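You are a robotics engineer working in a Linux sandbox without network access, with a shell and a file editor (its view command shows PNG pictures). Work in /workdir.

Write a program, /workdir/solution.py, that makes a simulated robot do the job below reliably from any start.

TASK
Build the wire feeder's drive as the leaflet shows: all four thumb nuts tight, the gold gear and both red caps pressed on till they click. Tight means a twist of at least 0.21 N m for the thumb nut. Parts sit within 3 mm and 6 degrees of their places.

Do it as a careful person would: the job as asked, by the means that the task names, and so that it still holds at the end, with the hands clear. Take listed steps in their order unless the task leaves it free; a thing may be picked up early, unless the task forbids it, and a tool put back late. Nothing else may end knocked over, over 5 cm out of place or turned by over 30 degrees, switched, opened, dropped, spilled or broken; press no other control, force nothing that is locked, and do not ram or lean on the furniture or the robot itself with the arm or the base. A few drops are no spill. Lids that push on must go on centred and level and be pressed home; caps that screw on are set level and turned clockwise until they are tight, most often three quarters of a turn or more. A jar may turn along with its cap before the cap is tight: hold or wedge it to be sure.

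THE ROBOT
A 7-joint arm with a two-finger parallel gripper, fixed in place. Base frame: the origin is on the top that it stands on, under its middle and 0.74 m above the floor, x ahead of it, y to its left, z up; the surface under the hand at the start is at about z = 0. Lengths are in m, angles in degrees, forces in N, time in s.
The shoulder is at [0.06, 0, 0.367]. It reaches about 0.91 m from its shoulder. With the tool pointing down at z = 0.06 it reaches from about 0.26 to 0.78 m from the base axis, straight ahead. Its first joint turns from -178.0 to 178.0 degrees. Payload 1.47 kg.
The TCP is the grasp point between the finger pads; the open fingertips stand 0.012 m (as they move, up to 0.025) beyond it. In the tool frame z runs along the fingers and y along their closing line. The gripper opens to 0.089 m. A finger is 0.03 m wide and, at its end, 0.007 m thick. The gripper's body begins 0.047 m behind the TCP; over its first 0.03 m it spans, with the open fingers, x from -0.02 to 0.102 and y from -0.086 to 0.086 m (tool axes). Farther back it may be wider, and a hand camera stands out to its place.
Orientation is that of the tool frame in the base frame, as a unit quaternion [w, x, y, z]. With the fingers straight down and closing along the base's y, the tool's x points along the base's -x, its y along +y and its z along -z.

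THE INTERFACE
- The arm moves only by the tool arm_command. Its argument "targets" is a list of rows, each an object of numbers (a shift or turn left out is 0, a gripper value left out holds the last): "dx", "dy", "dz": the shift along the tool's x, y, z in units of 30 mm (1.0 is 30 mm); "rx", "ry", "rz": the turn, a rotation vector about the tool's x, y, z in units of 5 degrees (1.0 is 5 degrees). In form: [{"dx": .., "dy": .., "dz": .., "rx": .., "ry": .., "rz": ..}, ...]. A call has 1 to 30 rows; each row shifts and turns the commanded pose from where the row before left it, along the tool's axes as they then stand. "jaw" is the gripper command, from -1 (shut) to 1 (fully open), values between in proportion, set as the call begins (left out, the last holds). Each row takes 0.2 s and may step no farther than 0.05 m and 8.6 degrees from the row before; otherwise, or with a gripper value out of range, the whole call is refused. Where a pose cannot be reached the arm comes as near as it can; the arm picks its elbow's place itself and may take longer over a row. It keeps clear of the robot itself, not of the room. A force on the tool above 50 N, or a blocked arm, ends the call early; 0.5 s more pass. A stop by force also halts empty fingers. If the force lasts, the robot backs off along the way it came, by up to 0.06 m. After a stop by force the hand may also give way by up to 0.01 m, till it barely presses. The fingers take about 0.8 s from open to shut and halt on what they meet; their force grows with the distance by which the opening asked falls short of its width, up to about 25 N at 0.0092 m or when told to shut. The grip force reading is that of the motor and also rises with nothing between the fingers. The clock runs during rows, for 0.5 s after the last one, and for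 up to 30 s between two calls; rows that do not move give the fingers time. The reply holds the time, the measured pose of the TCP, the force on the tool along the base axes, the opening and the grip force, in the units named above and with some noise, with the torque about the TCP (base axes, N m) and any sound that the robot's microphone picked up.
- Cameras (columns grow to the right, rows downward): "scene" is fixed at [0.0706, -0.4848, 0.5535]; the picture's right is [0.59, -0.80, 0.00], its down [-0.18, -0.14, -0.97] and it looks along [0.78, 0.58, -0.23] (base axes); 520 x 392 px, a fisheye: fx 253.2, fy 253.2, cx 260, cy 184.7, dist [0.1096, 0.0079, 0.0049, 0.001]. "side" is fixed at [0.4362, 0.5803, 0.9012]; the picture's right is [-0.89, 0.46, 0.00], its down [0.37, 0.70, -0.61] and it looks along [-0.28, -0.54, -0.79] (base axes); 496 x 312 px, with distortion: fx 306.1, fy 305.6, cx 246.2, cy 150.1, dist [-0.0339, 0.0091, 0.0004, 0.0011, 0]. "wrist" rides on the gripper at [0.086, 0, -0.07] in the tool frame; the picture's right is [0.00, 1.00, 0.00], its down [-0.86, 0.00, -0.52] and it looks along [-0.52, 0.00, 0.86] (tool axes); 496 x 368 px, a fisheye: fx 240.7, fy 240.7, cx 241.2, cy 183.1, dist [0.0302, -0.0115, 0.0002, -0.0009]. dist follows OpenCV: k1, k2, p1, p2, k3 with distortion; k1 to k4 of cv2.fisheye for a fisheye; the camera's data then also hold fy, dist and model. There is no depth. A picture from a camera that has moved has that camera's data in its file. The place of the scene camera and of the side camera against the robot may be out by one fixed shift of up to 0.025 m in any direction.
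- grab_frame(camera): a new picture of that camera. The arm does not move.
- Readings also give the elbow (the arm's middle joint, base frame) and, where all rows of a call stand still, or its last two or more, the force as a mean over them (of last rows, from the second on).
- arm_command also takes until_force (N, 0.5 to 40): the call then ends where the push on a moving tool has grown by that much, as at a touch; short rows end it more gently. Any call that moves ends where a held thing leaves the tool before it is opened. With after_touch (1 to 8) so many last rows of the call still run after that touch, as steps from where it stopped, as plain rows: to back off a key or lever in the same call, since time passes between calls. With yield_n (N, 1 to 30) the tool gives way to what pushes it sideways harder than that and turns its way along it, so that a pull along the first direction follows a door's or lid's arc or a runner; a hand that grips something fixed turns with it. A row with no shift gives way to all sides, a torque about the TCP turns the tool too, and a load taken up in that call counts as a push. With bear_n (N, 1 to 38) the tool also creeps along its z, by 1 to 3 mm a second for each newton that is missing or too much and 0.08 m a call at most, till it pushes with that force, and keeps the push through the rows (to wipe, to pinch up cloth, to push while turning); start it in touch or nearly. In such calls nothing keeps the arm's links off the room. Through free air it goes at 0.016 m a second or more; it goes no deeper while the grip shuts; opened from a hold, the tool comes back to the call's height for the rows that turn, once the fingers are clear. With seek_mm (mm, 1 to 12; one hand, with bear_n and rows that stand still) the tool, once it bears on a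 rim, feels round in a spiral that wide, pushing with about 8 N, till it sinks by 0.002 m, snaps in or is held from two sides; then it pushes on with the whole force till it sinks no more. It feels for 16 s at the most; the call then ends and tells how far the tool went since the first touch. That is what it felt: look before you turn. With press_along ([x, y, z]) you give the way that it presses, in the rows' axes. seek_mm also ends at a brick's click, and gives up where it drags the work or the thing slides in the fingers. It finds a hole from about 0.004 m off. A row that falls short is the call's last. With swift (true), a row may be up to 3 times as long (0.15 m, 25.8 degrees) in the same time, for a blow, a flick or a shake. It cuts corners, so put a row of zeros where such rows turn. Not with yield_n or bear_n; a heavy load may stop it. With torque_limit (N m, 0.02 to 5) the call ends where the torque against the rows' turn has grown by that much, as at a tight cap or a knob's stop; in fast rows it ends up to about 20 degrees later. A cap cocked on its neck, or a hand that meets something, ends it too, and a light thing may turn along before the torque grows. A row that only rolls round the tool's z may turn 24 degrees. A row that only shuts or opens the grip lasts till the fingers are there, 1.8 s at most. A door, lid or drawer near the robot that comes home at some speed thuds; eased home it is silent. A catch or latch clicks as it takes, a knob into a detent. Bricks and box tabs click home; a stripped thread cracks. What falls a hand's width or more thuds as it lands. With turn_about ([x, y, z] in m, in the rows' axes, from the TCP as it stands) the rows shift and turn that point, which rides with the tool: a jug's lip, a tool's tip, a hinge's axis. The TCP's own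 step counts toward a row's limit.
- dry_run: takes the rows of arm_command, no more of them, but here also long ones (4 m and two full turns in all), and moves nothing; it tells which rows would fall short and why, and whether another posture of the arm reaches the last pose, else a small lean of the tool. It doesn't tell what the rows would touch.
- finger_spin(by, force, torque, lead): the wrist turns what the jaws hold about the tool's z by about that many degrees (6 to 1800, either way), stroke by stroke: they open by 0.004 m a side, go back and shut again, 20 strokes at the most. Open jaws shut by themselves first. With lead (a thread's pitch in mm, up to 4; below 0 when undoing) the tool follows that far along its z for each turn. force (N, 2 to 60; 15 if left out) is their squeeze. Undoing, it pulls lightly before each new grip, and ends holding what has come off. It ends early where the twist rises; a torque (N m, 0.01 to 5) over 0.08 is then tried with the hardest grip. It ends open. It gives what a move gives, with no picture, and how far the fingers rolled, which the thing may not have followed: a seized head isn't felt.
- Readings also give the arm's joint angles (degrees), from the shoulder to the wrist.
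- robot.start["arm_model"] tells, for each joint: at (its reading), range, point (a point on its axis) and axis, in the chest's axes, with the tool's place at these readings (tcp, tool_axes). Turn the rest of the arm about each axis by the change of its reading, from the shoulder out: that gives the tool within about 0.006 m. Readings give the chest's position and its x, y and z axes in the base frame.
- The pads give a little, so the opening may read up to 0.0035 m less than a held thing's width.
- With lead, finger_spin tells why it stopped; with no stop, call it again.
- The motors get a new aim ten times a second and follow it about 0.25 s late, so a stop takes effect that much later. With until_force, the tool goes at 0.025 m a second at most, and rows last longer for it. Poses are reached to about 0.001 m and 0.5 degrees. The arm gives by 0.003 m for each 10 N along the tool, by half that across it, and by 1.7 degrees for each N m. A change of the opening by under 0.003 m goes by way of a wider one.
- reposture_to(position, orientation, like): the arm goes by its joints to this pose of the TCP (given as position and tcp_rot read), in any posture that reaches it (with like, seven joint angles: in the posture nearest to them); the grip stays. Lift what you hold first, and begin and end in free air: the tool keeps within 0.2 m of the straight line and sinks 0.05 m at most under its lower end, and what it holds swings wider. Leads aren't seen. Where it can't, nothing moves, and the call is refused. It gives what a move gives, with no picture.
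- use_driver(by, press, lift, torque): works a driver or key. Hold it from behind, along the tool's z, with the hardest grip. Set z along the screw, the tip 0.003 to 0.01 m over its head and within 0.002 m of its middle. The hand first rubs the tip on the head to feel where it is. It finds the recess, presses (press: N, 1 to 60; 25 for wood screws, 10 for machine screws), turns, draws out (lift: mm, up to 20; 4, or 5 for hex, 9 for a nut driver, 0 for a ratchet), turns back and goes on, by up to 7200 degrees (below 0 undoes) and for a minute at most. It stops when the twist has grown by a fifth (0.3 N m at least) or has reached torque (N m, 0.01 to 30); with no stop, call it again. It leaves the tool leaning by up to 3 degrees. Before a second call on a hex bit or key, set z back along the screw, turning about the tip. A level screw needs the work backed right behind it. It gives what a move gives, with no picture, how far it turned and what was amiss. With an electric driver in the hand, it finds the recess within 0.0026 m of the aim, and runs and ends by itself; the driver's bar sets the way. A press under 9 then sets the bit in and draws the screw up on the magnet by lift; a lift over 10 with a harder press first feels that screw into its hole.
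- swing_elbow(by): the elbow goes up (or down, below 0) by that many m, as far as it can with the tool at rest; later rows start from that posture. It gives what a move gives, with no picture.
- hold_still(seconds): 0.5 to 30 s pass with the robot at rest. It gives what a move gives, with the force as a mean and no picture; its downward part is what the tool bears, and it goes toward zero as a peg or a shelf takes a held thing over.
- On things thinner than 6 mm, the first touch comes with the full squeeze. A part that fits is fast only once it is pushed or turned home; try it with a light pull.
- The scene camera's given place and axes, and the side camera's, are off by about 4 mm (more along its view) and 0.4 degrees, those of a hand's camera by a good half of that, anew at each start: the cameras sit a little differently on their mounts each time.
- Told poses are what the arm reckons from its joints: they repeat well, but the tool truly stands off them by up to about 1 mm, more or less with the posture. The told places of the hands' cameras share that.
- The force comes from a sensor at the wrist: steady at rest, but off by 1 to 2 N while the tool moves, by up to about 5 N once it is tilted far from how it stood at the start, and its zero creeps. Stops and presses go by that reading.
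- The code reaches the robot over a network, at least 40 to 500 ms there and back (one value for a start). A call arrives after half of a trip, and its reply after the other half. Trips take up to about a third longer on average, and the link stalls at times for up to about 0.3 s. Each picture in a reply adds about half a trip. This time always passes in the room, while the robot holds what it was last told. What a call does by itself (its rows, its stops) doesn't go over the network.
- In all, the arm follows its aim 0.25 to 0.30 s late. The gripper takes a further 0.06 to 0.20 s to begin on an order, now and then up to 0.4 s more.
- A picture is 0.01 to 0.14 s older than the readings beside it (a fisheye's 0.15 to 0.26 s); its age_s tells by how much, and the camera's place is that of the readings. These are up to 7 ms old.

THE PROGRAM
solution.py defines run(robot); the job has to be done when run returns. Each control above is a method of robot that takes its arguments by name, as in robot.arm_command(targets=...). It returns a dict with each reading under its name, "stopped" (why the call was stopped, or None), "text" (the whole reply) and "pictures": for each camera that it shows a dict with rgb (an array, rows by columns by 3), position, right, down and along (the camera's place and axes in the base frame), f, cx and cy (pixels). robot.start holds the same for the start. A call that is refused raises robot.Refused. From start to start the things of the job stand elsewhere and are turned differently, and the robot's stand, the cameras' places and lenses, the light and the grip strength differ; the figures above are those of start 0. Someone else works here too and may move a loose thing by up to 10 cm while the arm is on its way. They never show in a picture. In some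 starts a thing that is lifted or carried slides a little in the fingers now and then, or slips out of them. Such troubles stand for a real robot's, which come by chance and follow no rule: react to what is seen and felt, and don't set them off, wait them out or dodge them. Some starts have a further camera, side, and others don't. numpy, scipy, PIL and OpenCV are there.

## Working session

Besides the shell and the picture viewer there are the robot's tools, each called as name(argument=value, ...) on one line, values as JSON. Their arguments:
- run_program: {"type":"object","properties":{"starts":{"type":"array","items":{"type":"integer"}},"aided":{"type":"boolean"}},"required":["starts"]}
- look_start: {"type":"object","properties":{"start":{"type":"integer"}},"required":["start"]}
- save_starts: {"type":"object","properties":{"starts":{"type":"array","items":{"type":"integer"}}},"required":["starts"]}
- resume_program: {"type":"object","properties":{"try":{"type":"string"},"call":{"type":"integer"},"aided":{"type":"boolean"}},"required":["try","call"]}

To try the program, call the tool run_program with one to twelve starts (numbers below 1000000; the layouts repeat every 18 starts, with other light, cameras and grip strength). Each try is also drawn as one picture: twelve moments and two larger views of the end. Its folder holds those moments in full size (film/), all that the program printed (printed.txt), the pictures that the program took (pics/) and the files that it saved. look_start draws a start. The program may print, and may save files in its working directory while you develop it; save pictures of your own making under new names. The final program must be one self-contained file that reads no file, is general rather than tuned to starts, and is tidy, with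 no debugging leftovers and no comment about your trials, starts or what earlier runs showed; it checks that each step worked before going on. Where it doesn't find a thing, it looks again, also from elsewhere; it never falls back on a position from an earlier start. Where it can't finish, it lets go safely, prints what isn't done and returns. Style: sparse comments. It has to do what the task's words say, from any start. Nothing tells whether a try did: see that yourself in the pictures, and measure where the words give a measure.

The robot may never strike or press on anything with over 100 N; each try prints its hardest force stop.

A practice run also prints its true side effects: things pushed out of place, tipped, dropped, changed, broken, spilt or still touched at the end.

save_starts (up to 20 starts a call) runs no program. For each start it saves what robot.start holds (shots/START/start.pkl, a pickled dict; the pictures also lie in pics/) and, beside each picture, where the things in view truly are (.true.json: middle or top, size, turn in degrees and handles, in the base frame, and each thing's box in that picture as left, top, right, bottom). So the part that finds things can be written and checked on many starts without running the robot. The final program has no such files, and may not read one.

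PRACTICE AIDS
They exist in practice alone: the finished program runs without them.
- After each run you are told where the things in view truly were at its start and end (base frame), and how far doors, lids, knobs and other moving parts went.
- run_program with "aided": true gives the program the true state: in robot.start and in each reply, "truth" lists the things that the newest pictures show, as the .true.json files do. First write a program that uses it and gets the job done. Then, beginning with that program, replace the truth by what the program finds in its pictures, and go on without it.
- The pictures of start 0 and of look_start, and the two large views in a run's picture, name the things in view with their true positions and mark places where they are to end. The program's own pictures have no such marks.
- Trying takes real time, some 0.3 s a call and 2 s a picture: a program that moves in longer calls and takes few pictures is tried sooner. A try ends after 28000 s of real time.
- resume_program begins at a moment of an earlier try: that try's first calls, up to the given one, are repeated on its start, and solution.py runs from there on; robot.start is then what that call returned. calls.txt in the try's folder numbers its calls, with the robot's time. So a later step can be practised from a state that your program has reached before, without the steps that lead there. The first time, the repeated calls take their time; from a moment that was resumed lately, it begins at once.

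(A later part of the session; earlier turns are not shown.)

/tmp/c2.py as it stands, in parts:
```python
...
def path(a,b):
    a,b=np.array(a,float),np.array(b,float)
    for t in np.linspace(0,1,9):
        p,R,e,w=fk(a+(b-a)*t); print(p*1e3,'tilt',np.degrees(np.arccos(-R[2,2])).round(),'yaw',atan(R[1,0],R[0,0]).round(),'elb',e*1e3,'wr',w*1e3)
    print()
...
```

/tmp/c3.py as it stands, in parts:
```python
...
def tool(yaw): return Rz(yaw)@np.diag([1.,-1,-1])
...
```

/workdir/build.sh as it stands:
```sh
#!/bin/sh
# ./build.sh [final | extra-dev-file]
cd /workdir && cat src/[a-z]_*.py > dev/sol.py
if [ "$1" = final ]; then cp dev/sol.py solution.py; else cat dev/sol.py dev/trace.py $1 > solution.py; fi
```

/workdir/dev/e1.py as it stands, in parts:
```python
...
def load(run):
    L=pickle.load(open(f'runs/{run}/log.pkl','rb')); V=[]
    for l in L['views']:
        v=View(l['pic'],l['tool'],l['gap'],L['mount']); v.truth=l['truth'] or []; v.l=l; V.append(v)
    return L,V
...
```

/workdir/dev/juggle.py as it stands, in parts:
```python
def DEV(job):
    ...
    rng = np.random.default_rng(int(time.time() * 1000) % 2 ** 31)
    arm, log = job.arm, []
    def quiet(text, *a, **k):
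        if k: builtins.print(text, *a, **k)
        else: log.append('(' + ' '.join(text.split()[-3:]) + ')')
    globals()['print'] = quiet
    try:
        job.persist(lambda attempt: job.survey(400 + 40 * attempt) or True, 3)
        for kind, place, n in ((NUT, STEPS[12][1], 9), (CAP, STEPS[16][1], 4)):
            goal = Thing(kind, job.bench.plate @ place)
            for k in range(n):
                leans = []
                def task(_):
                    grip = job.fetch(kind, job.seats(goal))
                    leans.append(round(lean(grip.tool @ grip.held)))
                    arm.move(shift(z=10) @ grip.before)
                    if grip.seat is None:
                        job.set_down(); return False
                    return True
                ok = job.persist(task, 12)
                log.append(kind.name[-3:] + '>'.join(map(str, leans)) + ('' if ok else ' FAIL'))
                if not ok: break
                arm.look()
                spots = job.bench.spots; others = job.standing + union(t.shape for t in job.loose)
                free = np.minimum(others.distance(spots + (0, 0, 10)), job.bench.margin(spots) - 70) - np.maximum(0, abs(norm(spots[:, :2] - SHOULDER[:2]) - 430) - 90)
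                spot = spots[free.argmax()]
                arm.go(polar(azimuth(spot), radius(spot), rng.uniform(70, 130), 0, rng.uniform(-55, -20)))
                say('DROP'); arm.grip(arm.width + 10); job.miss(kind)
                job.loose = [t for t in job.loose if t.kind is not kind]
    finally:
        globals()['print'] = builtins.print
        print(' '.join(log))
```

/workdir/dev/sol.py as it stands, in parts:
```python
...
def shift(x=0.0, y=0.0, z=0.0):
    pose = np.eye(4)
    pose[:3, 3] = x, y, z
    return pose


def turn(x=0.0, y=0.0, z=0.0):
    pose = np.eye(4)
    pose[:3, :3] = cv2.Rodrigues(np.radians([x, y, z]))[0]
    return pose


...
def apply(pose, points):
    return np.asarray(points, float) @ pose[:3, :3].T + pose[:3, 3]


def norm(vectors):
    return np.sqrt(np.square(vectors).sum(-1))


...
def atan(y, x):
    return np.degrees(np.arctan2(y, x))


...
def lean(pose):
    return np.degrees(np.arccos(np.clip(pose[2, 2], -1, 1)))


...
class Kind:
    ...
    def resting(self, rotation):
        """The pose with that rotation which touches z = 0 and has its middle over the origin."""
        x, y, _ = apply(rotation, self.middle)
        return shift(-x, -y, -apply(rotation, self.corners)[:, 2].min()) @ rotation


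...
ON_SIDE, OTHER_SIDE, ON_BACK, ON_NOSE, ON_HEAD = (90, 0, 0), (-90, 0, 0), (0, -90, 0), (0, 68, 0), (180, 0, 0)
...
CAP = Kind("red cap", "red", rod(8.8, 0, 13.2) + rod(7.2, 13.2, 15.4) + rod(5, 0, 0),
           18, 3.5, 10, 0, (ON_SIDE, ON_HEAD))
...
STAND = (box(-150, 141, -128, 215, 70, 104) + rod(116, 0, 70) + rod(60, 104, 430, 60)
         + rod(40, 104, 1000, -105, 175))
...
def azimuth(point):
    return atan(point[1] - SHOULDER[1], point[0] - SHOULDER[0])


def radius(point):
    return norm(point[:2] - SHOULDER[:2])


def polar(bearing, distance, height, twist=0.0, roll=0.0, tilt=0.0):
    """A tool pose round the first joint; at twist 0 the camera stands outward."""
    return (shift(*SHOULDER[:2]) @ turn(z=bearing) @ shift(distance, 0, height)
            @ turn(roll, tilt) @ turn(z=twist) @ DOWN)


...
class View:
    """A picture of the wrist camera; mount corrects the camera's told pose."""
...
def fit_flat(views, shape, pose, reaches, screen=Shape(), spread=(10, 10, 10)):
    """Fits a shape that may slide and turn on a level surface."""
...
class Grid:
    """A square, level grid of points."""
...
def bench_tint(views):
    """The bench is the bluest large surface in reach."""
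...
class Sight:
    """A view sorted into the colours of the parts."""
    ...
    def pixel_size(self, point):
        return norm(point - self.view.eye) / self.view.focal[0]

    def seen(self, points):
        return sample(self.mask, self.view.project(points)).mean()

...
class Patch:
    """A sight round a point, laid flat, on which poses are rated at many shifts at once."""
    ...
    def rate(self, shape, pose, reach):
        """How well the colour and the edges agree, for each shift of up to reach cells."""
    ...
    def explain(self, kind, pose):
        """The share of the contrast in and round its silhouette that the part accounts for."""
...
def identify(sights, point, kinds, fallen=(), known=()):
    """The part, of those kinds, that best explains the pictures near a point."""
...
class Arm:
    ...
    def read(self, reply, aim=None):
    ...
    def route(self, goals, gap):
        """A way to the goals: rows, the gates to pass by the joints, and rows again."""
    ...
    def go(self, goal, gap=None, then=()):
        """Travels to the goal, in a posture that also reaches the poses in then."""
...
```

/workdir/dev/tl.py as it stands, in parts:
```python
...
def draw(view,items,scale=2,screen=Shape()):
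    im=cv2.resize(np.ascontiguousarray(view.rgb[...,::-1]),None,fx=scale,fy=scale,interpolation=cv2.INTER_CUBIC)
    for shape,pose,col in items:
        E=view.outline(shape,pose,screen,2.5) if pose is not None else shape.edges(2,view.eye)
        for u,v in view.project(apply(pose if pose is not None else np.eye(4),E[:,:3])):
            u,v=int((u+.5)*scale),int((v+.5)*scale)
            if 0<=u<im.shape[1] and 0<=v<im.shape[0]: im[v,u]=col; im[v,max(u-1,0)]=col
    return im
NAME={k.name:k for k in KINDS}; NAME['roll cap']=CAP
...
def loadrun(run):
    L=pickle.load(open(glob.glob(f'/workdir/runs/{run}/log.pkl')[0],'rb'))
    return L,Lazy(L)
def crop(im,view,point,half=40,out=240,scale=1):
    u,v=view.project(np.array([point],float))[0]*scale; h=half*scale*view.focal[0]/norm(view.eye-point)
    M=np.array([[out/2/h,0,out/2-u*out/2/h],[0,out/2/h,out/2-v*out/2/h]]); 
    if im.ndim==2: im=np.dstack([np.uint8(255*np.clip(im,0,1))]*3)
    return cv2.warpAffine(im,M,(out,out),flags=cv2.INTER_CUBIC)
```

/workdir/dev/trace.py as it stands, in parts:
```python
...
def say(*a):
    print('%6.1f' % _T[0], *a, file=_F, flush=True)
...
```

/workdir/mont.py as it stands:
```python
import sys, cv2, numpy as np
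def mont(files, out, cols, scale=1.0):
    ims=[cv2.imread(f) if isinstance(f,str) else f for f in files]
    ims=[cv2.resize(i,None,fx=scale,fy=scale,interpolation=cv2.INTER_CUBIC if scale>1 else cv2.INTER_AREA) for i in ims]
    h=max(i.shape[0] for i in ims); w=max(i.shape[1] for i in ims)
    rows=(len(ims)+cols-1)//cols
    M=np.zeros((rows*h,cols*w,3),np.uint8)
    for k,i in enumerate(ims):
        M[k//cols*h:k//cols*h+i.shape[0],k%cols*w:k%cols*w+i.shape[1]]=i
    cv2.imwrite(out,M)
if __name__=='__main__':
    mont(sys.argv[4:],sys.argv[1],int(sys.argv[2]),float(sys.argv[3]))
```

```bash
cd /workdir; sed -i "s/say('DROP'); arm.grip(arm.width + 10); job.miss(kind)/say('DROP'); job.miss(kind); arm.grip(arm.width + 10)/; s/130), 0, rng.uniform(-55, -20)/130), 0, tilt=rng.uniform(-55, -20)/" dev/juggle.py; ./build.sh dev/juggle.py; cat src/g_arm.py
```

```text
# ---------------------------------------------------------------- moving the arm

class Trouble(Exception):
    """A step went wrong; another try may mend it."""


def row(step):
    values = np.r_[step[:3, 3] / 30, rotvec(step) / 5].round(5)
    return dict(zip(("dx", "dy", "dz", "rx", "ry", "rz"), values.tolist()))


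def close_to(pose, other, distance, angle):
    error = inv(pose) @ other
    return norm(error[:3, 3]) < distance and norm(rotvec(error)) < angle


def raised(pose, height):
    return shift(z=max(0, height - pose[2, 3])) @ pose


def line(start, end, step=45.0):
    change = inv(start) @ end
    count = int(max(norm(change[:3, 3]) / step, norm(rotvec(change)) / 7.5)) + 1
    return [start @ shift(*change[:3, 3] * i / count) @ turn(*rotvec(change) * i / count) for i in range(1, count + 1)]


def between(start, end, share):
    """Joint angles on the way from one posture to another, with the tool kept aloft."""
    joints = start + min(1, share) * (end - start)
    for _ in range(8):
        pose, places, axes = chain(joints)
        if pose[2, 3] > ALOFT - 2:
            break
        rise = np.cross(axes, pose[:3, 3] - places)[:, 2] * (0, min(start[5], end[5]) < 0, 0, 1, 0, 0, 0)
        joints = joints + np.clip(np.degrees(rise * (ALOFT - pose[2, 3]) / (rise @ rise)), -8, 8)
    return joints


class Arm:
    """The robot, with the pose that its rows start from and the part that it holds."""

    def __init__(self, robot):
        self.robot, self.mount = robot, np.eye(4)
        self.obstacles, self.ground, self.dead_ends = STAND, Shape(), []
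        self.load, self.width, self.clicked = None, 0.0, False
        self.read(robot.start)

    @property
    def side(self):
        return min((1, -1, 0), key=lambda side: max(10, strain(side, self.joints)))

    @property
    def holds(self):
        return self.gap > self.width - 5 and self.squeeze > 3

    def read(self, reply, aim=None):
        w, x, y, z = reply["tcp_rot"]
        self.pose = self.aim = shift(*1000 * np.array(reply["position"]))
        self.pose[:3, :3] = Rotation.from_quat([x, y, z, w]).as_matrix()
        self.joints, self.gap = np.array(reply["joint angles"], float), 1000 * reply["finger_gap"]
        self.twist, self.squeeze, self.stopped = reply["wrist_torque"][2], reply["gripper_force"], reply.get("stopped")
        self.clicked |= any(sound in str(reply.get("heard")) for sound in ("snap", "click"))
        if aim is not None and close_to(self.pose, aim, 2, 1):
            error = inv(self.pose) @ aim
            self.aim = self.pose @ shift(*0.8 * error[:3, 3]) @ turn(*0.8 * rotvec(error))
        if self.load and not self.holds:
            raise Trouble(f"the {self.load.kind.name} slipped out of the fingers")

    def follow(self, poses, gap=None, **options):
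        """Runs through the poses and tells whether it got to the last."""
        if gap is not None:
            options["jaw"] = float(np.clip(2 * gap / OPEN - 1, -1, 1))
        for first in range(0, len(poses), 30):
            batch = poses[first:first + 30]
            rows = [row(inv(a) @ b) for a, b in zip([self.aim] + batch, batch)]
            self.read(self.robot.arm_command(targets=rows, **options), batch[-1])
            if self.stopped or not close_to(self.pose, batch[-1], 6, 3):
                return False
        return True

    def travel(self, poses, gap=None):
        if not self.follow(poses, gap):
            self.dead_ends.append((self.side, poses[-1]))
            raise Trouble("the arm fell short of its aim")

    def move(self, goal, gap=None):
        self.travel(line(self.aim, goal), gap)

    def feel(self, goal, force=5, gap=None):
        """Moves gently toward the goal and tells whether it touched something."""
        self.follow([self.aim] * 2 * (gap is not None) + line(self.aim, goal, 10), gap, until_force=force)
        return bool(self.stopped)

    def press(self, force, rows=3, **options):
        self.follow([self.aim] * rows, bear_n=force, **options)

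    def grip(self, gap):
        self.follow([self.aim], gap)

    def look(self):
        self.read(self.robot.hold_still(seconds=0.5))
        return View(self.robot.grab_frame(camera="wrist")["pictures"]["wrist"], self.pose, self.gap, self.mount)

    def swing(self, joints):
        """Goes by the joints, in hops that get shorter where the robot refuses one."""
        start, done = self.joints, 0
        hop = 1.001 / (1 + np.abs(joints - start)[:6].max() // 42)
        while done < 1:
            stop = between(start, joints, done + hop)
            pose = chain(stop)[0]
            x, y, z, w = Rotation.from_matrix(pose[:3, :3]).as_quat().tolist()
            try:
                self.read(self.robot.reposture_to(position=(pose[:3, 3] / 1000).tolist(), orientation=[w, x, y, z],
                                                  like=stop.tolist()), pose)
            except self.robot.Refused:
                if (hop := 0.7 * hop) < 0.02:
                    raise
                continue
            if np.abs(self.joints - stop).max() > 40:
                raise Trouble("the arm didn't take up its posture")
            done += hop

    def postures(self, side, joints, poses):
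        """The joints along the poses, if the arm can follow them clear of the obstacles, keeping to a given side."""
        nearest, farthest = RANGES.get(side, (0, 999))
        if not nearest < radius(apply(poses[-1], (0, 0, -120))) < farthest:
            return None
        path = track(joints, poses)
        if not path or min(arm_room(q, self.obstacles) for q in path[:0:-2]) < 0:
            return None
        if side == 0 and agility(path[-1]) < 0.19:
            return None
        if side is not None and max(strain(side, q) for q in path) > max(0, strain(side, joints) + 3):
            return None
        return path

    def reaches(self, pose):
        end = unpolar(pose)
        for side in (0, -1, 1):
            start, joints = gate(side, end[0])
            poses = [polar(*where) for where in np.linspace(unpolar(start), end, 6)]
            if joints is not None and self.postures(side, joints, poses):
                return True
        return False

    def leg(self, side, pose, joints, goals, gap):
        """Poses that lead to the first goal, as low as is safe, if the arm can go on to the other goals."""
        if any(side == other and close_to(goals[0], end, 20, 15) for other, end in self.dead_ends):
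            return None
        start, end = unpolar(pose), unpolar(goals[0])
        end[3] = start[3] + joints[6] - wrap(start[3] + joints[6] - end[3])
        everything = self.obstacles + self.ground
        least = min(0, room([pose, goals[0]], gap, self.obstacles, self.load) - 1)
        for lane in (0, 300, 350):
            detour = [np.array([where[0], lane, where[2], where[3], 0, 0]) for where in (start, end) if lane]
            way = np.array([start] + sweep(start, *detour, end))
            if not self.postures(side, joints, [polar(*where) for where in way[::3]] + goals):
                continue
            for where in way:
                while (free := room([polar(*where)], gap, everything, self.load)) < 11 and where[2] < 260:
                    where[2] += 16 - free
            way[:, 2] = maximum_filter1d(way[:, 2], 3)
            poses = [polar(*where) for where in sweep(start, *way, end)] or goals[:1]
            if room(poses, gap, self.obstacles, self.load) > least and self.postures(side, joints, poses + goals):
                return poses
        return None

    def can_swing(self, start, end, gap):
        """Whether the arm may go from one set of joint angles to another."""
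        path = [start] + [between(start, end, share) for share in np.linspace(0.1, 1, 10)]
        return (room([chain(joints)[0] for joints in path], gap, self.obstacles.grown(15) + self.ground, self.load) > 0
                and min(arm_room(joints, self.obstacles) for joints in path) > 0)

    def route(self, goals, gap):
        """A way to the goals: rows, the gates to pass by the joints, and rows again."""
        if direct := self.leg(self.side, self.aim, self.joints, goals, gap):
            return direct, [], []
        here, there = unpolar(self.aim), unpolar(goals[0])
        exits = [self.leg(None, self.aim, self.joints, [pose], gap)
                 for pose in (raised(self.aim, ALOFT), polar(here[0], 320, ALOFT, here[3]), raised(self.aim, 140))]
        likely = 1 if there[3] > 45 else -1
        bearings = sorted(range(-80, 81, 20), key=lambda b: (b - here[0]) ** 2 + (b - there[0]) ** 2)
        for side, bearing in product((0, likely, -likely), bearings):
            sides = [side] if side == self.side else list(dict.fromkeys((self.side, 0, side)))
            gates = [(s, *gate(s, bearing, np.clip(there[3], 40 * s - 45, 40 * s + 45))) for s in sides]
            stops = [joints for _, _, joints in gates]
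            if any(joints is None for joints in stops) or not (last := self.leg(*gates[-1], goals, gap)):
                continue
            if all(self.can_swing(a, b, gap) for a, b in zip(stops, stops[1:])):
                for first in [self.leg(self.side, self.aim, self.joints, [gates[0][1]], gap)] + exits:
                    if first and self.can_swing(track(self.joints, first)[-1], stops[0], gap):
                        return first, gates, last
        return None

    def go(self, goal, gap=None, then=()):
        """Travels to the goal, in a posture that also reaches the poses in then."""
        while not (route := self.route([goal, *then], self.gap if gap is None else gap)):
            higher = shift(z=40) @ self.aim
            if higher[2, 3] > 200 or room([higher], self.gap, self.obstacles) < 0 or not self.follow([higher]):
                raise Trouble("the arm found no way")
        first, gates, last = route
        self.travel(first, gap)
        for _, pose, joints in gates:
            if np.abs(self.joints - joints).max() > 15 or not close_to(self.aim, pose, 3, 1):
                self.swing(joints)
        self.travel(last)

    def roll_room(self, direction):
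        """How far the hand can roll about its own axis; positive is clockwise from above."""
        side, joints, angle = self.side, self.joints, 0
        least = np.clip(room([self.pose], self.gap, self.obstacles) - 3, 3, 12)
        while direction * (self.joints[6] + angle) < LIMITS[6, 1] - 5:
            pose = self.pose @ turn(z=angle + 10 * direction)
            path = self.postures(None, joints, [pose])
            if (not path or strain(side, path[-1]) > max(0, strain(side, self.joints) + 1)
                    or room([pose], self.gap, self.obstacles) < least):
                break
            joints, angle = path[-1], angle + 10 * direction
        return angle

    def roll(self, angle, gap, sink=0.0, step=16, **options):
        """Sets the fingers, sinks, and then rolls the hand."""
        count = int(np.ceil(abs(angle) / step))
        lowered = self.aim @ shift(z=sink)
        self.follow([self.aim] * 3 + [lowered @ turn(z=a) for a in np.linspace(0, angle, count + 1)], gap, **options)
```

run_program(starts=[1,2,10,11], aided=true)

```text
start 1: the program ran to its end; ended at 119 s after 65 calls; force stops 0; side effects: feed nut is still touched; picture: runs/039_start1/film.png
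truly, at the start (base frame, m): inlet guide middle [0.675, 0.201, 0.02], turned 166.0 degrees; middle guide middle [0.315, 0.106, 0.02], turned -71.0 degrees; outlet guide middle [0.259, -0.256, 0.02], turned -153.0 degrees; roll gear middle [0.451, -0.009, 0.014], turned -15.0 degrees; grooved roll middle [0.53, 0.055, 0.006], turned 174.0 degrees; pressure arm middle [0.419, 0.322, 0.019], turned 172.0 degrees; pressure roll middle [0.489, 0.186, 0.006], turned 121.0 degrees; roll gear middle [0.248, -0.418, 0.014], turned 46.0 degrees; grooved roll middle [0.07, -0.323, 0.006], turned 143.0 degrees; pressure arm middle [0.245, 0.112, 0.019], turned 22.0 degrees; pressure roll middle [0.146, -0.279, 0.006], turned -11.0 degrees; drive gear middle [0.416, 0.061, 0.012], turned 121.0 degrees; roll cap middle [0.24, 0.212, 0.008], turned 47.0 degrees; thumb nut middle [0.591, 0.002, 0.009], turned -166.0 degrees; thumb nut middle [0.6, 0.163, 0.009], turned 17.0 degrees; roll cap middle [0.265, -0.317, 0.008], turned 47.0 degrees
truly, at the end (base frame, m): inlet guide middle [0.675, 0.201, 0.02], turned 166.0 degrees; middle guide middle [0.315, 0.106, 0.02], turned -71.0 degrees; outlet guide middle [0.259, -0.256, 0.02], turned -153.0 degrees; roll gear middle [0.451, -0.009, 0.014], turned -15.0 degrees; grooved roll middle [0.53, 0.055, 0.006], turned 174.0 degrees; pressure arm middle [0.419, 0.322, 0.019], turned 172.0 degrees; pressure roll middle [0.489, 0.186, 0.006], turned 121.0 degrees; roll gear middle [0.248, -0.418, 0.014], turned 46.0 degrees; grooved roll middle [0.07, -0.323, 0.006], turned 143.0 degrees; pressure arm middle [0.245, 0.112, 0.019], turned 22.0 degrees; pressure roll middle [0.146, -0.279, 0.006], turned -11.0 degrees; drive gear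 middle [0.416, 0.061, 0.012], turned 121.0 degrees; roll cap middle [0.24, 0.212, 0.008], turned 47.0 degrees; thumb nut middle [0.122, -0.52, 0.009], turned 120.0 degrees; thumb nut middle [0.6, 0.163, 0.009], turned 17.0 degrees; roll cap middle [0.265, -0.317, 0.008], turned 47.0 degrees
nut0 nut0
Traceback (most recent call last):
  File "solution.py", line 1728, in run
    DEV(job) if 'DEV' in globals() else job.build()
    ~~~^^^^^
  File "solution.py", line 1775, in DEV
    arm.go(polar(azimuth(spot), radius(spot), rng.uniform(70, 130), 0, tilt=rng.uniform(-55, -20)))
    ~~~~~~^^^^^^^^^^^^^^^^^^^^^^^^^^^^^^^^^^^^^^^^^^^^^^^^^^^^^^^^^^^^^^^^^^^^^^^^^^^^^^^^^^^^^^^^^
  File "solution.py", line 1118, in go
    raise Trouble("the arm found no way")
<run_path>.Trouble: the arm found no way

sim 119 s, real 109 s, 65 calls

start 2: the program ran to its end; ended at 110 s after 54 calls; force stops 0; side effects: feed knob is still touched; picture: runs/039_start2/film.png
truly, at the start (base frame, m): inlet guide middle [0.622, 0.155, 0.02], turned -63.0 degrees; middle guide middle [0.515, 0.135, 0.02], turned -131.0 degrees; outlet guide middle [0.313, -0.311, 0.02], turned 11.0 degrees; roll gear middle [0.531, 0.217, 0.014], turned 86.0 degrees; grooved roll middle [0.67, 0.354, 0.006], turned -25.0 degrees; pressure arm middle [0.356, -0.142, 0.019], turned 70.0 degrees; pressure roll middle [0.278, 0.163, 0.006], turned -50.0 degrees; roll gear middle [0.291, -0.39, 0.014], turned 14.0 degrees; grooved roll middle [0.425, -0.163, 0.006], turned -130.0 degrees; pressure arm middle [0.218, -0.122, 0.019], turned -161.0 degrees; pressure roll middle [-0.044, -0.22, 0.006], turned 86.0 degrees; drive gear middle [0.642, 0.254, 0.012], turned -77.0 degrees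; roll cap middle [0.555, 0.07, 0.008], turned 163.0 degrees; thumb nut middle [0.515, 0.041, 0.009], turned -24.0 degrees; thumb nut middle [0.327, 0.222, 0.009], turned 62.0 degrees; roll cap middle [0.083, -0.226, 0.008], turned 36.0 degrees
truly, at the end (base frame, m): inlet guide middle [0.622, 0.155, 0.02], turned -63.0 degrees; middle guide middle [0.515, 0.135, 0.02], turned -131.0 degrees; outlet guide middle [0.313, -0.311, 0.02], turned 11.0 degrees; roll gear middle [0.531, 0.217, 0.014], turned 86.0 degrees; grooved roll middle [0.67, 0.354, 0.006], turned -25.0 degrees; pressure arm middle [0.356, -0.142, 0.019], turned 70.0 degrees; pressure roll middle [0.278, 0.163, 0.006], turned -50.0 degrees; roll gear middle [0.291, -0.39, 0.014], turned 14.0 degrees; grooved roll middle [0.425, -0.163, 0.006], turned -130.0 degrees; pressure arm middle [0.218, -0.122, 0.019], turned -161.0 degrees; pressure roll middle [-0.044, -0.22, 0.006], turned 86.0 degrees; drive gear middle [0.642, 0.254, 0.012], turned -77.0 degrees; roll cap middle [0.555, 0.07, 0.008], turned 163.0 degrees; thumb nut middle [0.515, 0.039, 0.148], turned -25.0 degrees; thumb nut middle [0.327, 0.222, 0.009], turned 62.0 degrees; roll cap middle [0.083, -0.226, 0.008], turned 36.0 degrees
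nut0
Traceback (most recent call last):
  File "solution.py", line 1728, in run
    DEV(job) if 'DEV' in globals() else job.build()
    ~~~^^^^^
  File "solution.py", line 1775, in DEV
    arm.go(polar(azimuth(spot), radius(spot), rng.uniform(70, 130), 0, tilt=rng.uniform(-55, -20)))
    ~~~~~~^^^^^^^^^^^^^^^^^^^^^^^^^^^^^^^^^^^^^^^^^^^^^^^^^^^^^^^^^^^^^^^^^^^^^^^^^^^^^^^^^^^^^^^^^
  File "solution.py", line 1118, in go
    raise Trouble("the arm found no way")
<run_path>.Trouble: the arm found no way

sim 110 s, real 96 s, 54 calls

start 10: the program ran to its end; ended at 236 s after 126 calls; force stops 0; side effects: feed nut on the floor; feed knob is still touched; picture: runs/039_start10/film.png
truly, at the start (base frame, m): inlet guide middle [0.588, 0.108, 0.02], turned -12.0 degrees; middle guide middle [0.525, 0.112, 0.02], turned 103.0 degrees; outlet guide middle [0.014, -0.208, 0.02], turned 38.0 degrees; roll gear middle [0.504, 0.049, 0.014], turned -3.0 degrees; grooved roll middle [0.602, 0.196, 0.006], turned 66.0 degrees; pressure arm middle [0.473, -0.066, 0.019], turned 154.0 degrees; pressure roll middle [0.173, 0.093, 0.006], turned 125.0 degrees; roll gear middle [0.29, -0.292, 0.014], turned -87.0 degrees; grooved roll middle [0.063, -0.448, 0.006], turned 107.0 degrees; pressure arm middle [0.128, -0.152, 0.019], turned -135.0 degrees; pressure roll middle [0.355, -0.193, 0.006], turned 166.0 degrees; drive gear middle [0.508, 0.244, 0.012], turned 44.0 degrees; roll cap middle [0.453, 0.3, 0.008], turned 24.0 degrees; thumb nut middle [0.414, 0.093, 0.009], turned 145.0 degrees; thumb nut middle [0.393, 0.141, 0.009], turned -59.0 degrees; roll cap middle [0.188, -0.386, 0.008], turned 167.0 degrees
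truly, at the end (base frame, m): inlet guide middle [0.588, 0.108, 0.02], turned -12.0 degrees; middle guide middle [0.525, 0.112, 0.02], turned 103.0 degrees; outlet guide middle [0.014, -0.208, 0.02], turned 38.0 degrees; roll gear middle [0.504, 0.049, 0.014], turned -3.0 degrees; grooved roll middle [0.602, 0.196, 0.006], turned 66.0 degrees; pressure arm middle [0.473, -0.066, 0.019], turned 154.0 degrees; pressure roll middle [0.173, 0.093, 0.006], turned 125.0 degrees; roll gear middle [0.29, -0.292, 0.014], turned -87.0 degrees; grooved roll middle [0.063, -0.448, 0.006], turned 107.0 degrees; pressure arm middle [0.128, -0.152, 0.019], turned -135.0 degrees; pressure roll middle [0.355, -0.193, 0.006], turned 166.0 degrees; drive gear middle [0.508, 0.244, 0.012], turned 44.0 degrees; roll cap middle [0.453, 0.3, 0.008], turned 24.0 degrees; thumb nut middle [-0.018, -0.381, 0.149], turned -146.0 degrees; thumb nut middle [-1.1, 0.021, -0.726], turned -172.0 degrees; roll cap middle [0.188, -0.386, 0.008], turned 167.0 degrees
nut0 nut0 nut0 nut90>0
Traceback (most recent call last):
  File "solution.py", line 1728, in run
    DEV(job) if 'DEV' in globals() else job.build()
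    ~~~^^^^^
  File "solution.py", line 1775, in DEV
    arm.go(polar(azimuth(spot), radius(spot), rng.uniform(70, 130), 0, tilt=rng.uniform(-55, -20)))
    ~~~~~~^^^^^^^^^^^^^^^^^^^^^^^^^^^^^^^^^^^^^^^^^^^^^^^^^^^^^^^^^^^^^^^^^^^^^^^^^^^^^^^^^^^^^^^^^
  File "solution.py", line 1118, in go
    raise Trouble("the arm found no way")
<run_path>.Trouble: the arm found no way

sim 236 s, real 182 s, 126 calls

start 11: the program ran to its end; ended at 362 s after 215 calls; force stops 0; side effects: feed knob is still touched; picture: runs/039_start11/film.png
truly, at the start (base frame, m): inlet guide middle [0.221, 0.405, 0.02], turned 94.0 degrees; middle guide middle [0.221, 0.452, 0.02], turned 91.0 degrees; outlet guide middle [0.424, 0.241, 0.02], turned 44.0 degrees; roll gear middle [0.262, 0.535, 0.014], turned -3.0 degrees; grooved roll middle [0.137, 0.554, 0.006], turned 162.0 degrees; pressure arm middle [0.126, 0.26, 0.019], turned -76.0 degrees; pressure roll middle [0.481, 0.456, 0.006], turned -124.0 degrees; roll gear middle [0.449, -0.229, 0.014], turned -107.0 degrees; grooved roll middle [0.195, -0.115, 0.006], turned 43.0 degrees; pressure arm middle [0.33, 0.003, 0.019], turned 59.0 degrees; pressure roll middle [0.421, 0.006, 0.006], turned -87.0 degrees; drive gear middle [0.35, 0.356, 0.012], turned -134.0 degrees; roll cap middle [0.157, 0.396, 0.008], turned 79.0 degrees; thumb nut middle [0.029, 0.362, 0.009], turned 149.0 degrees; thumb nut middle [0.352, 0.282, 0.009], turned 171.0 degrees; roll cap middle [0.379, -0.148, 0.008], turned 111.0 degrees
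truly, at the end (base frame, m): inlet guide middle [0.221, 0.405, 0.02], turned 94.0 degrees; middle guide middle [0.221, 0.452, 0.02], turned 91.0 degrees; outlet guide middle [0.424, 0.241, 0.02], turned 44.0 degrees; roll gear middle [0.262, 0.535, 0.014], turned -3.0 degrees; grooved roll middle [0.137, 0.554, 0.006], turned 162.0 degrees; pressure arm middle [0.126, 0.26, 0.019], turned -76.0 degrees; pressure roll middle [0.481, 0.456, 0.006], turned -124.0 degrees; roll gear middle [0.449, -0.229, 0.014], turned -107.0 degrees; grooved roll middle [0.195, -0.115, 0.006], turned 43.0 degrees; pressure arm middle [0.33, 0.003, 0.019], turned 59.0 degrees; pressure roll middle [0.421, 0.006, 0.006], turned -87.0 degrees; drive gear middle [0.35, 0.356, 0.012], turned -134.0 degrees; roll cap middle [0.157, 0.396, 0.008], turned 79.0 degrees; thumb nut middle [0.553, -0.201, 0.009], turned 145.0 degrees; thumb nut middle [0.35, -0.261, 0.009], turned 47.0 degrees; roll cap middle [0.379, -0.148, 0.008], turned 111.0 degrees
nut0 nut0 nut0 nut90>0 nut0 nut0 nut180>0 nut0
Traceback (most recent call last):
  File "solution.py", line 1728, in run
    DEV(job) if 'DEV' in globals() else job.build()
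    ~~~^^^^^
  File "solution.py", line 1775, in DEV
    arm.go(polar(azimuth(spot), radius(spot), rng.uniform(70, 130), 0, tilt=rng.uniform(-55, -20)))
    ~~~~~~^^^^^^^^^^^^^^^^^^^^^^^^^^^^^^^^^^^^^^^^^^^^^^^^^^^^^^^^^^^^^^^^^^^^^^^^^^^^^^^^^^^^^^^^^
  File "solution.py", line 1118, in go
    raise Trouble("the arm found no way")
<run_path>.Trouble: the arm found no way

sim 362 s, real 283 s, 215 calls
```

```bash
cd /workdir; python3 - <<'E'
s=open('dev/juggle.py').read()
a=s.index("                spot = spots[free.argmax()]"); b=s.index("                say('DROP')")
s=s[:a]+'''                for j in range(60):
                    spot = spots[np.argsort(-free)[int(rng.random() * (5 + 3 * j))]]
                    pose = polar(azimuth(spot), radius(spot), rng.uniform(65, 110), 0, tilt=rng.uniform(-60, -15))
                    if arm.route([pose], arm.gap): break
                arm.go(pose)
'''+s[b:]
s=s.replace("STEPS[12][1], 9","STEPS[12][1], 16").replace("STEPS[16][1], 4","STEPS[16][1], 8")
open('dev/juggle.py','w').write(s)
E
./build.sh dev/juggle.py
```

```text
(no output)
```

run_program(starts=[19,29,31], aided=true)

```text
start 19: the program ran to its end; ended at 1059 s after 639 calls; force stops 0; side effects: none; picture: runs/040_start19/film.png
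truly, at the start (base frame, m): inlet guide middle [0.675, 0.201, 0.02], turned 166.0 degrees; middle guide middle [0.315, 0.106, 0.02], turned -71.0 degrees; outlet guide middle [0.259, -0.256, 0.02], turned -153.0 degrees; roll gear middle [0.451, -0.009, 0.014], turned -15.0 degrees; grooved roll middle [0.53, 0.055, 0.006], turned 174.0 degrees; pressure arm middle [0.419, 0.322, 0.019], turned 172.0 degrees; pressure roll middle [0.489, 0.186, 0.006], turned 121.0 degrees; roll gear middle [0.248, -0.418, 0.014], turned 46.0 degrees; grooved roll middle [0.07, -0.323, 0.006], turned 143.0 degrees; pressure arm middle [0.245, 0.112, 0.019], turned 22.0 degrees; pressure roll middle [0.146, -0.279, 0.006], turned -11.0 degrees; drive gear middle [0.416, 0.061, 0.012], turned 121.0 degrees; roll cap middle [0.24, 0.212, 0.008], turned 47.0 degrees; thumb nut middle [0.591, 0.002, 0.009], turned -166.0 degrees; thumb nut middle [0.6, 0.163, 0.009], turned 17.0 degrees; roll cap middle [0.265, -0.317, 0.008], turned 47.0 degrees
truly, at the end (base frame, m): inlet guide middle [0.675, 0.201, 0.02], turned 166.0 degrees; middle guide middle [0.315, 0.106, 0.02], turned -71.0 degrees; outlet guide middle [0.259, -0.256, 0.02], turned -153.0 degrees; roll gear middle [0.451, -0.009, 0.014], turned -15.0 degrees; grooved roll middle [0.53, 0.055, 0.006], turned 174.0 degrees; pressure arm middle [0.419, 0.322, 0.019], turned 172.0 degrees; pressure roll middle [0.489, 0.186, 0.006], turned 121.0 degrees; roll gear middle [0.248, -0.418, 0.014], turned 46.0 degrees; grooved roll middle [0.07, -0.323, 0.006], turned 143.0 degrees; pressure arm middle [0.245, 0.112, 0.019], turned 22.0 degrees; pressure roll middle [0.146, -0.279, 0.006], turned -11.0 degrees; drive gear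 middle [0.416, 0.061, 0.012], turned 121.0 degrees; roll cap middle [-0.116, -0.343, 0.008], turned -76.0 degrees; thumb nut middle [0.103, -0.445, 0.009], turned -84.0 degrees; thumb nut middle [0.116, -0.565, 0.009], turned 95.0 degrees; roll cap middle [0.419, 0.296, 0.008], turned -121.0 degrees
nut0 (the thumb nut.) nut0 nut90>0 nut0 nut0 nut0 nut0 nut38>0 nut0 nut38>0 nut90>0 nut0 nut0 nut0 nut0 nut90>0 cap0 cap90>0 cap180>90>180>0 cap0 cap0 cap0 cap0 cap0
sim 1059 s, real 714 s, 639 calls

start 29: the program ran to its end; ended at 1316 s after 720 calls; force stops 0; side effects: none; picture: runs/040_start29/film.png
truly, at the start (base frame, m): inlet guide middle [0.221, 0.405, 0.02], turned 94.0 degrees; middle guide middle [0.221, 0.452, 0.02], turned 91.0 degrees; outlet guide middle [0.424, 0.241, 0.02], turned 44.0 degrees; roll gear middle [0.262, 0.535, 0.014], turned -3.0 degrees; grooved roll middle [0.137, 0.554, 0.006], turned 162.0 degrees; pressure arm middle [0.126, 0.26, 0.019], turned -76.0 degrees; pressure roll middle [0.481, 0.456, 0.006], turned -124.0 degrees; roll gear middle [0.449, -0.229, 0.014], turned -107.0 degrees; grooved roll middle [0.195, -0.115, 0.006], turned 43.0 degrees; pressure arm middle [0.33, 0.003, 0.019], turned 59.0 degrees; pressure roll middle [0.421, 0.006, 0.006], turned -87.0 degrees; drive gear middle [0.35, 0.356, 0.012], turned -134.0 degrees; roll cap middle [0.157, 0.396, 0.008], turned 79.0 degrees; thumb nut middle [0.029, 0.362, 0.009], turned 149.0 degrees; thumb nut middle [0.352, 0.282, 0.009], turned 171.0 degrees; roll cap middle [0.379, -0.148, 0.008], turned 111.0 degrees
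truly, at the end (base frame, m): inlet guide middle [0.221, 0.405, 0.02], turned 94.0 degrees; middle guide middle [0.227, 0.452, 0.02], turned 84.0 degrees; outlet guide middle [0.424, 0.241, 0.02], turned 44.0 degrees; roll gear middle [0.262, 0.535, 0.014], turned -3.0 degrees; grooved roll middle [0.137, 0.554, 0.006], turned 162.0 degrees; pressure arm middle [0.126, 0.26, 0.019], turned -76.0 degrees; pressure roll middle [0.481, 0.456, 0.006], turned -124.0 degrees; roll gear middle [0.449, -0.229, 0.014], turned -107.0 degrees; grooved roll middle [0.195, -0.115, 0.006], turned 43.0 degrees; pressure arm middle [0.33, 0.003, 0.019], turned 59.0 degrees; pressure roll middle [0.421, 0.006, 0.006], turned -87.0 degrees; drive gear middle [0.35, 0.356, 0.012], turned -134.0 degrees; roll cap middle [0.556, -0.146, 0.008], turned -133.0 degrees; thumb nut middle [0.062, 0.447, 0.009], turned -44.0 degrees; thumb nut middle [-0.017, 0.61, 0.009], turned -156.0 degrees; roll cap middle [0.553, -0.198, 0.009], turned 165.0 degrees
nut0 nut0 nut0 nut180>180>90>0 nut0 nut180>90>0 nut180>0 nut0 (where it was.) nut0 nut90>0 nut0 nut180>90>0 nut38>0 nut180>90>0 nut180>0 nut0 cap0 cap0 cap0 cap0 cap0 cap0 (the red cap.) cap90>0 cap0
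sim 1316 s, real 809 s, 720 calls

start 31: the program ran to its end; ended at 641 s after 309 calls; force stops 0; side effects: none; picture: runs/040_start31/film.png
truly, at the start (base frame, m): inlet guide middle [0.509, 0.018, 0.02], turned 41.0 degrees; middle guide middle [0.565, -0.036, 0.02], turned 54.0 degrees; outlet guide middle [0.217, -0.155, 0.02], turned 32.0 degrees; roll gear middle [0.648, 0.324, 0.014], turned -122.0 degrees; grooved roll middle [0.402, 0.167, 0.006], turned -124.0 degrees; pressure arm middle [0.425, 0.311, 0.019], turned 142.0 degrees; pressure roll middle [0.577, 0.056, 0.006], turned -98.0 degrees; roll gear middle [0.335, -0.222, 0.014], turned 43.0 degrees; grooved roll middle [0.015, -0.325, 0.006], turned 159.0 degrees; pressure arm middle [0.288, -0.41, 0.019], turned 135.0 degrees; pressure roll middle [0.39, -0.16, 0.006], turned 151.0 degrees; drive gear middle [0.584, 0.226, 0.012], turned 87.0 degrees; roll cap middle [0.441, -0.069, 0.008], turned 79.0 degrees; thumb nut middle [0.52, 0.131, 0.009], turned 98.0 degrees; thumb nut middle [0.497, -0.08, 0.009], turned 88.0 degrees; roll cap middle [0.274, -0.257, 0.008], turned -156.0 degrees
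truly, at the end (base frame, m): inlet guide middle [0.509, 0.018, 0.02], turned 41.0 degrees; middle guide middle [0.565, -0.036, 0.02], turned 54.0 degrees; outlet guide middle [0.217, -0.155, 0.02], turned 32.0 degrees; roll gear middle [0.648, 0.324, 0.014], turned -122.0 degrees; grooved roll middle [0.402, 0.167, 0.006], turned -124.0 degrees; pressure arm middle [0.425, 0.311, 0.019], turned 142.0 degrees; pressure roll middle [0.577, 0.056, 0.006], turned -98.0 degrees; roll gear middle [0.335, -0.222, 0.014], turned 43.0 degrees; grooved roll middle [0.015, -0.325, 0.006], turned 159.0 degrees; pressure arm middle [0.288, -0.41, 0.019], turned 135.0 degrees; pressure roll middle [0.39, -0.16, 0.006], turned 151.0 degrees; drive gear middle [0.584, 0.226, 0.012], turned 87.0 degrees; roll cap middle [0.441, -0.069, 0.008], turned 79.0 degrees; thumb nut middle [0.52, 0.131, 0.009], turned 98.0 degrees; thumb nut middle [0.121, -0.543, 0.009], turned -116.0 degrees; roll cap middle [0.274, -0.257, 0.008], turned -156.0 degrees
nut0 nut90>0 nut0 nut38>0 nut180>0 nut180>90>0 nut180>90>0 nut180>90>0
o(pose)
    ~~~~~~^^^^^^
  File "solution.py", line 1120, in go
    self.travel(first, gap)
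    ~~~~~~~~~~~^^^^^^^^^^^^
  File "solution.py", line 1000, in travel
    if not self.follow(poses, gap):
           ~~~~~~~~~~~^^^^^^^^^^^^
  File "solution.py", line 994, in follow
    self.read(self.robot.arm_command(targets=rows, **options), batch[-1])
    ~~~~~~~~~^^^^^^^^^^^^^^^^^^^^^^^^^^^^^^^^^^^^^^^^^^^^^^^^^^^^^^^^^^^^
  File "solution.py", line 985, in read
    raise Trouble(f"the {self.load.kind.name} slipped out of the fingers")
<run_path>.Trouble: the thumb nut slipped out of the fingers

sim 641 s, real 393 s, 309 calls
```

```bash
cd /workdir; cat > /tmp/a.py <<'E'
exec(open('/workdir/dev/tl.py').read())
ims=[]
for run in ('040_start19','040_start29','040_start31'):
    L,V=loadrun(run)
    for i,l in enumerate(L['views']):
        if l['load']:
            v=V[i]; k=NAME[l['load'][0]]; ims.append(crop(draw(v,[],1),v,apply(v.tool@l['load'][1],k.middle),24,110,1))
mont(ims,'/tmp/a.png',12)
E
OPENBLAS_NUM_THREADS=1 python3 /tmp/a.py
```

```text
(no output)
```

View /tmp/a.png

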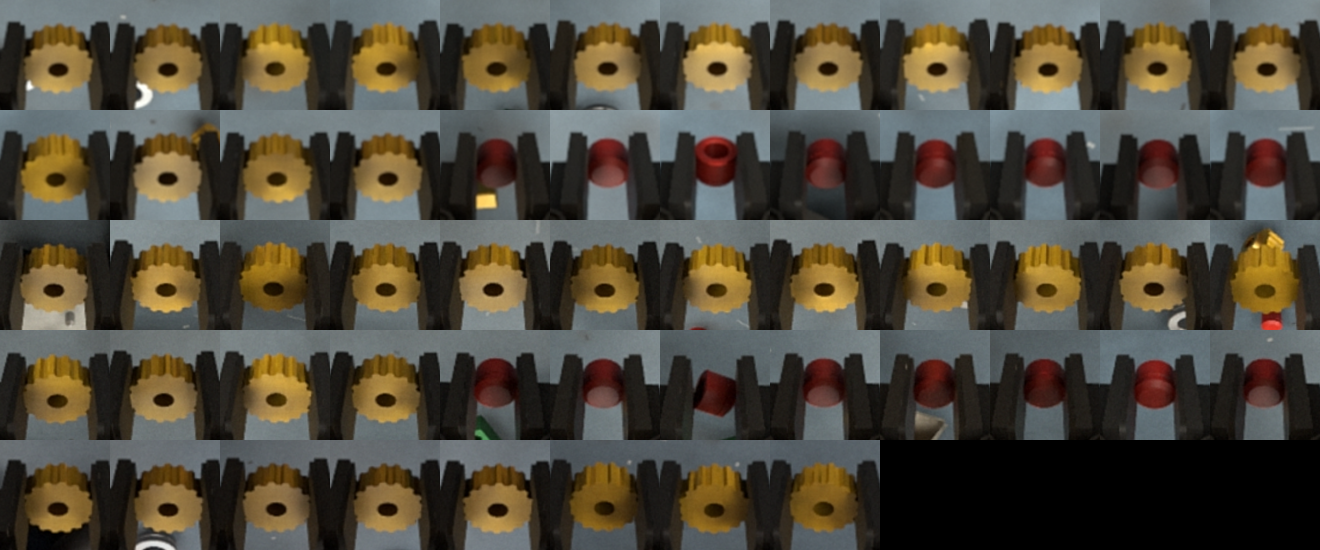

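```bash
cd /workdir; cat > dev/n5.py <<'E'
exec(open('/workdir/dev/tl.py').read())
import os
from collections import Counter
out=[];C=Counter()
for run in sorted(glob.glob('runs/0[1234]*'),reverse=True):
    run=os.path.basename(run)
    try: L,V=loadrun(run); L['views'][0]['tool']; L['plate']
    except Exception as e: continue
    tint=None; ups=0; n=0
    for i,l in enumerate(L['views']):
        if i<12 or l.get('load'): continue
        for t in l['truth'] or []:
            if t['name']!='roll cap' or t['centre'][2]>0.02 or t['centre'][2]<0: continue
            P=1000*np.array(t['centre']); d=norm(1000*np.array(l['pic']['position'])-P)
            if d>330 or norm(l['tool'][:2,3]-P[:2])>90: continue
            up=t.get('tilt',0)<5
            if up and ups>=(8 if run>'04' else 1 if run>'033' else 0) or n>14: continue
            if tint is None:
                try: tint=bench_tint(V[:9])
                except Exception: continue
            ups+=up; n+=not up; out.append((run,i,l,L['mount'],tint,t)); C[round(t.get('tilt',0)/90)]+=1
print(C); pickle.dump(out,open('dev/caps.pkl','wb')); print([o[-1] for o in out if 80<o[-1].get('tilt',0)<100][:2])
ims=[]
for run,i,l,m,tint,t in out:
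    if t.get('tilt',0)>5:
        v=View(l['pic'],l['tool'],l['gap'],m); s=Sight(v,tint,STAND); P=1000*np.array(t['centre'])
        f=identify([s],np.r_[P[:2],14],[CAP],{CAP})
        im=crop(draw(v,[],1),v,P,18,130,1); cv2.putText(im,'%d/%d %.2f'%(t['tilt'],lean(f.pose),f.score),(2,12),0,.45,(255,255,255)); cv2.putText(im,'%s/%d'%(run[:3]+run[9:],i),(2,126),0,.4,(255,255,255)); ims.append(im)
mont(ims,'/tmp/a.png',10)
E
time OPENBLAS_NUM_THREADS=1 python3 dev/n5.py
```

```text
Counter({0: 59, 1: 33, 2: 4})
[{'name': 'roll cap', 'centre': [0.276, -0.284, 0.009], 'size': [0.018, 0.018, 0.015], 'yaw': 134.0, 'tilt': 90, 'foot_top_z': [-0.003, 0.021]}, {'name': 'roll cap', 'centre': [0.419, -0.098, 0.009], 'size': [0.018, 0.018, 0.015], 'yaw': 89.0, 'tilt': 90, 'foot_top_z': [-0.004, 0.022]}]
real	0m45.900s
user	0m38.387s
sys	0m6.696s
```

View /tmp/a.png

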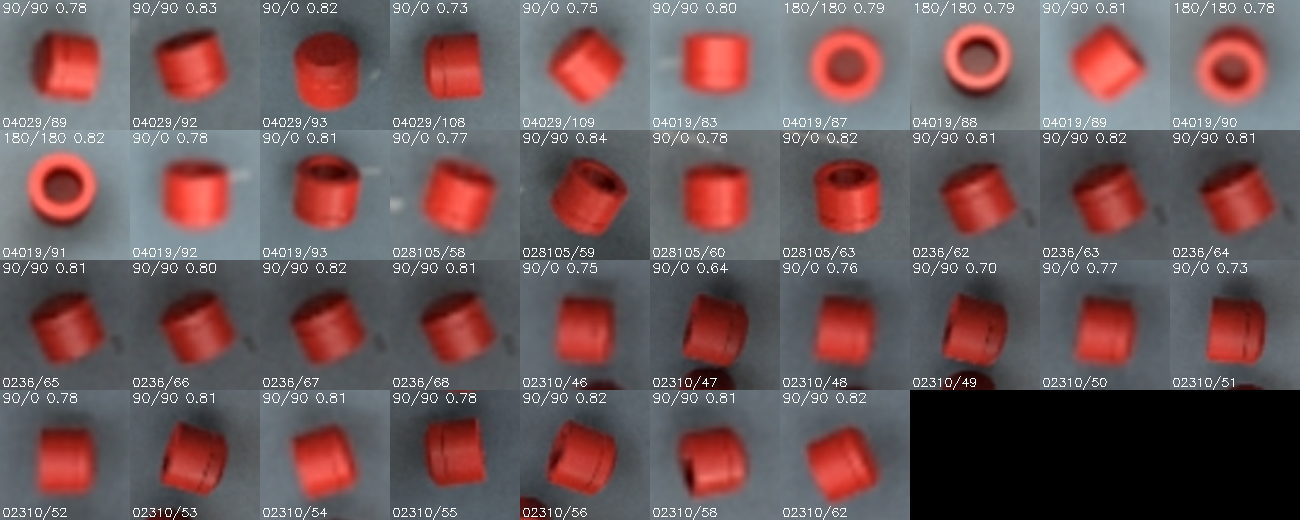

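```bash
cd /workdir; cat > dev/n6.py <<'E'
exec(open('/workdir/dev/tl.py').read())
from multiprocessing import Pool
if len(sys.argv)>1: exec(sys.argv[1])
def feats(s,P,kind=CAP):
    pixel=s.pixel_size(P); grid=Grid((*P[:2],14),85,np.clip(0.7*pixel,1.2,2)); reach=int(20/grid.cell); p=Patch(s,grid,kind.colour); out=[]
    q=Patch(s,Grid((*P[:2],14),35,0.5),kind.colour)
    for rest,yaws in (((0,0,0),[0]),(ON_SIDE,range(0,360,20)),(ON_HEAD,[0])):
        for yaw in yaws:
            pose=shift(*P[:2])@turn(z=yaw)@kind.resting(turn(*rest))
            pose,sup=fit_flat([s.view],kind.shape,pose,(3,2,2))
            c,e=np.ravel(p.rate(kind.shape,pose,0)); x=p.explain(kind,pose)
            out.append([c,e,x,sup,.27*c+.2*e+.53*x,q.explain(kind,pose),atan(pose[1,2],pose[0,2])])
    return pixel,np.array(out)
def one(o):
    run,i,l,m,tint,t=o
    v=View(l['pic'],l['tool'],l['gap'],m); s=Sight(v,tint,STAND); P=1000*np.array(t['centre'])
    if s.seen(Grid(P,15,5).points)<.95: return None
    return (run[:3]+run[9:]+'/%d'%i,t.get('tilt',0),*feats(s,P))
with Pool(2) as P: D=[d for d in P.map(one,pickle.load(open('dev/caps.pkl','rb'))) if d]
pickle.dump(D,open('/tmp/D.pkl','wb')); np.set_printoptions(precision=3)
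for lo,hi in ((0,.85),(.85,2)):
  for tilt in (0,90):
    d=np.array([F[1:-1,:6].max(0)-F[0,:6] for tag,t,px,F in D if abs(t-tilt)<9 and lo<px<hi]); print(lo,tilt,len(d)); print(np.percentile(d,[0,10,50,90,100],axis=0))
E
time OPENBLAS_NUM_THREADS=1 python3 dev/n6.py
```

```text
0 0 31
[[-0.019 -0.111 -0.103 -0.259 -0.091 -0.13 ]
 [-0.004 -0.088 -0.093 -0.196 -0.075 -0.092]
 [ 0.01  -0.048 -0.056 -0.145 -0.044 -0.072]
 [ 0.027 -0.01  -0.034 -0.073 -0.022 -0.039]
 [ 0.038  0.004 -0.019  0.014 -0.014 -0.011]]
0 90 11
[[ 0.013 -0.017  0.007  0.101  0.018  0.015]
 [ 0.016 -0.013  0.016  0.113  0.026  0.034]
 [ 0.042  0.032  0.133  0.233  0.063  0.144]
 [ 0.087  0.048  0.159  0.319  0.086  0.202]
 [ 0.142  0.063  0.327  0.398  0.216  0.368]]
0.85 0 22
[[-0.01  -0.109 -0.074 -0.235 -0.062 -0.062]
 [ 0.01  -0.098 -0.043 -0.205 -0.044 -0.05 ]
 [ 0.026 -0.018 -0.025 -0.049 -0.018 -0.022]
 [ 0.047  0.009 -0.003  0.006 -0.003 -0.008]
 [ 0.085  0.023  0.022  0.037 -0.002  0.029]]
0.85 90 22
[[ 0.009 -0.074  0.045  0.083  0.003  0.028]
 [ 0.03  -0.046  0.052  0.118  0.024  0.069]
 [ 0.064 -0.009  0.109  0.173  0.059  0.116]
 [ 0.081  0.032  0.126  0.236  0.076  0.14 ]
 [ 0.084  0.051  0.153  0.251  0.093  0.174]]
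real	0m17.804s
user	0m33.349s
sys	0m0.816s
```

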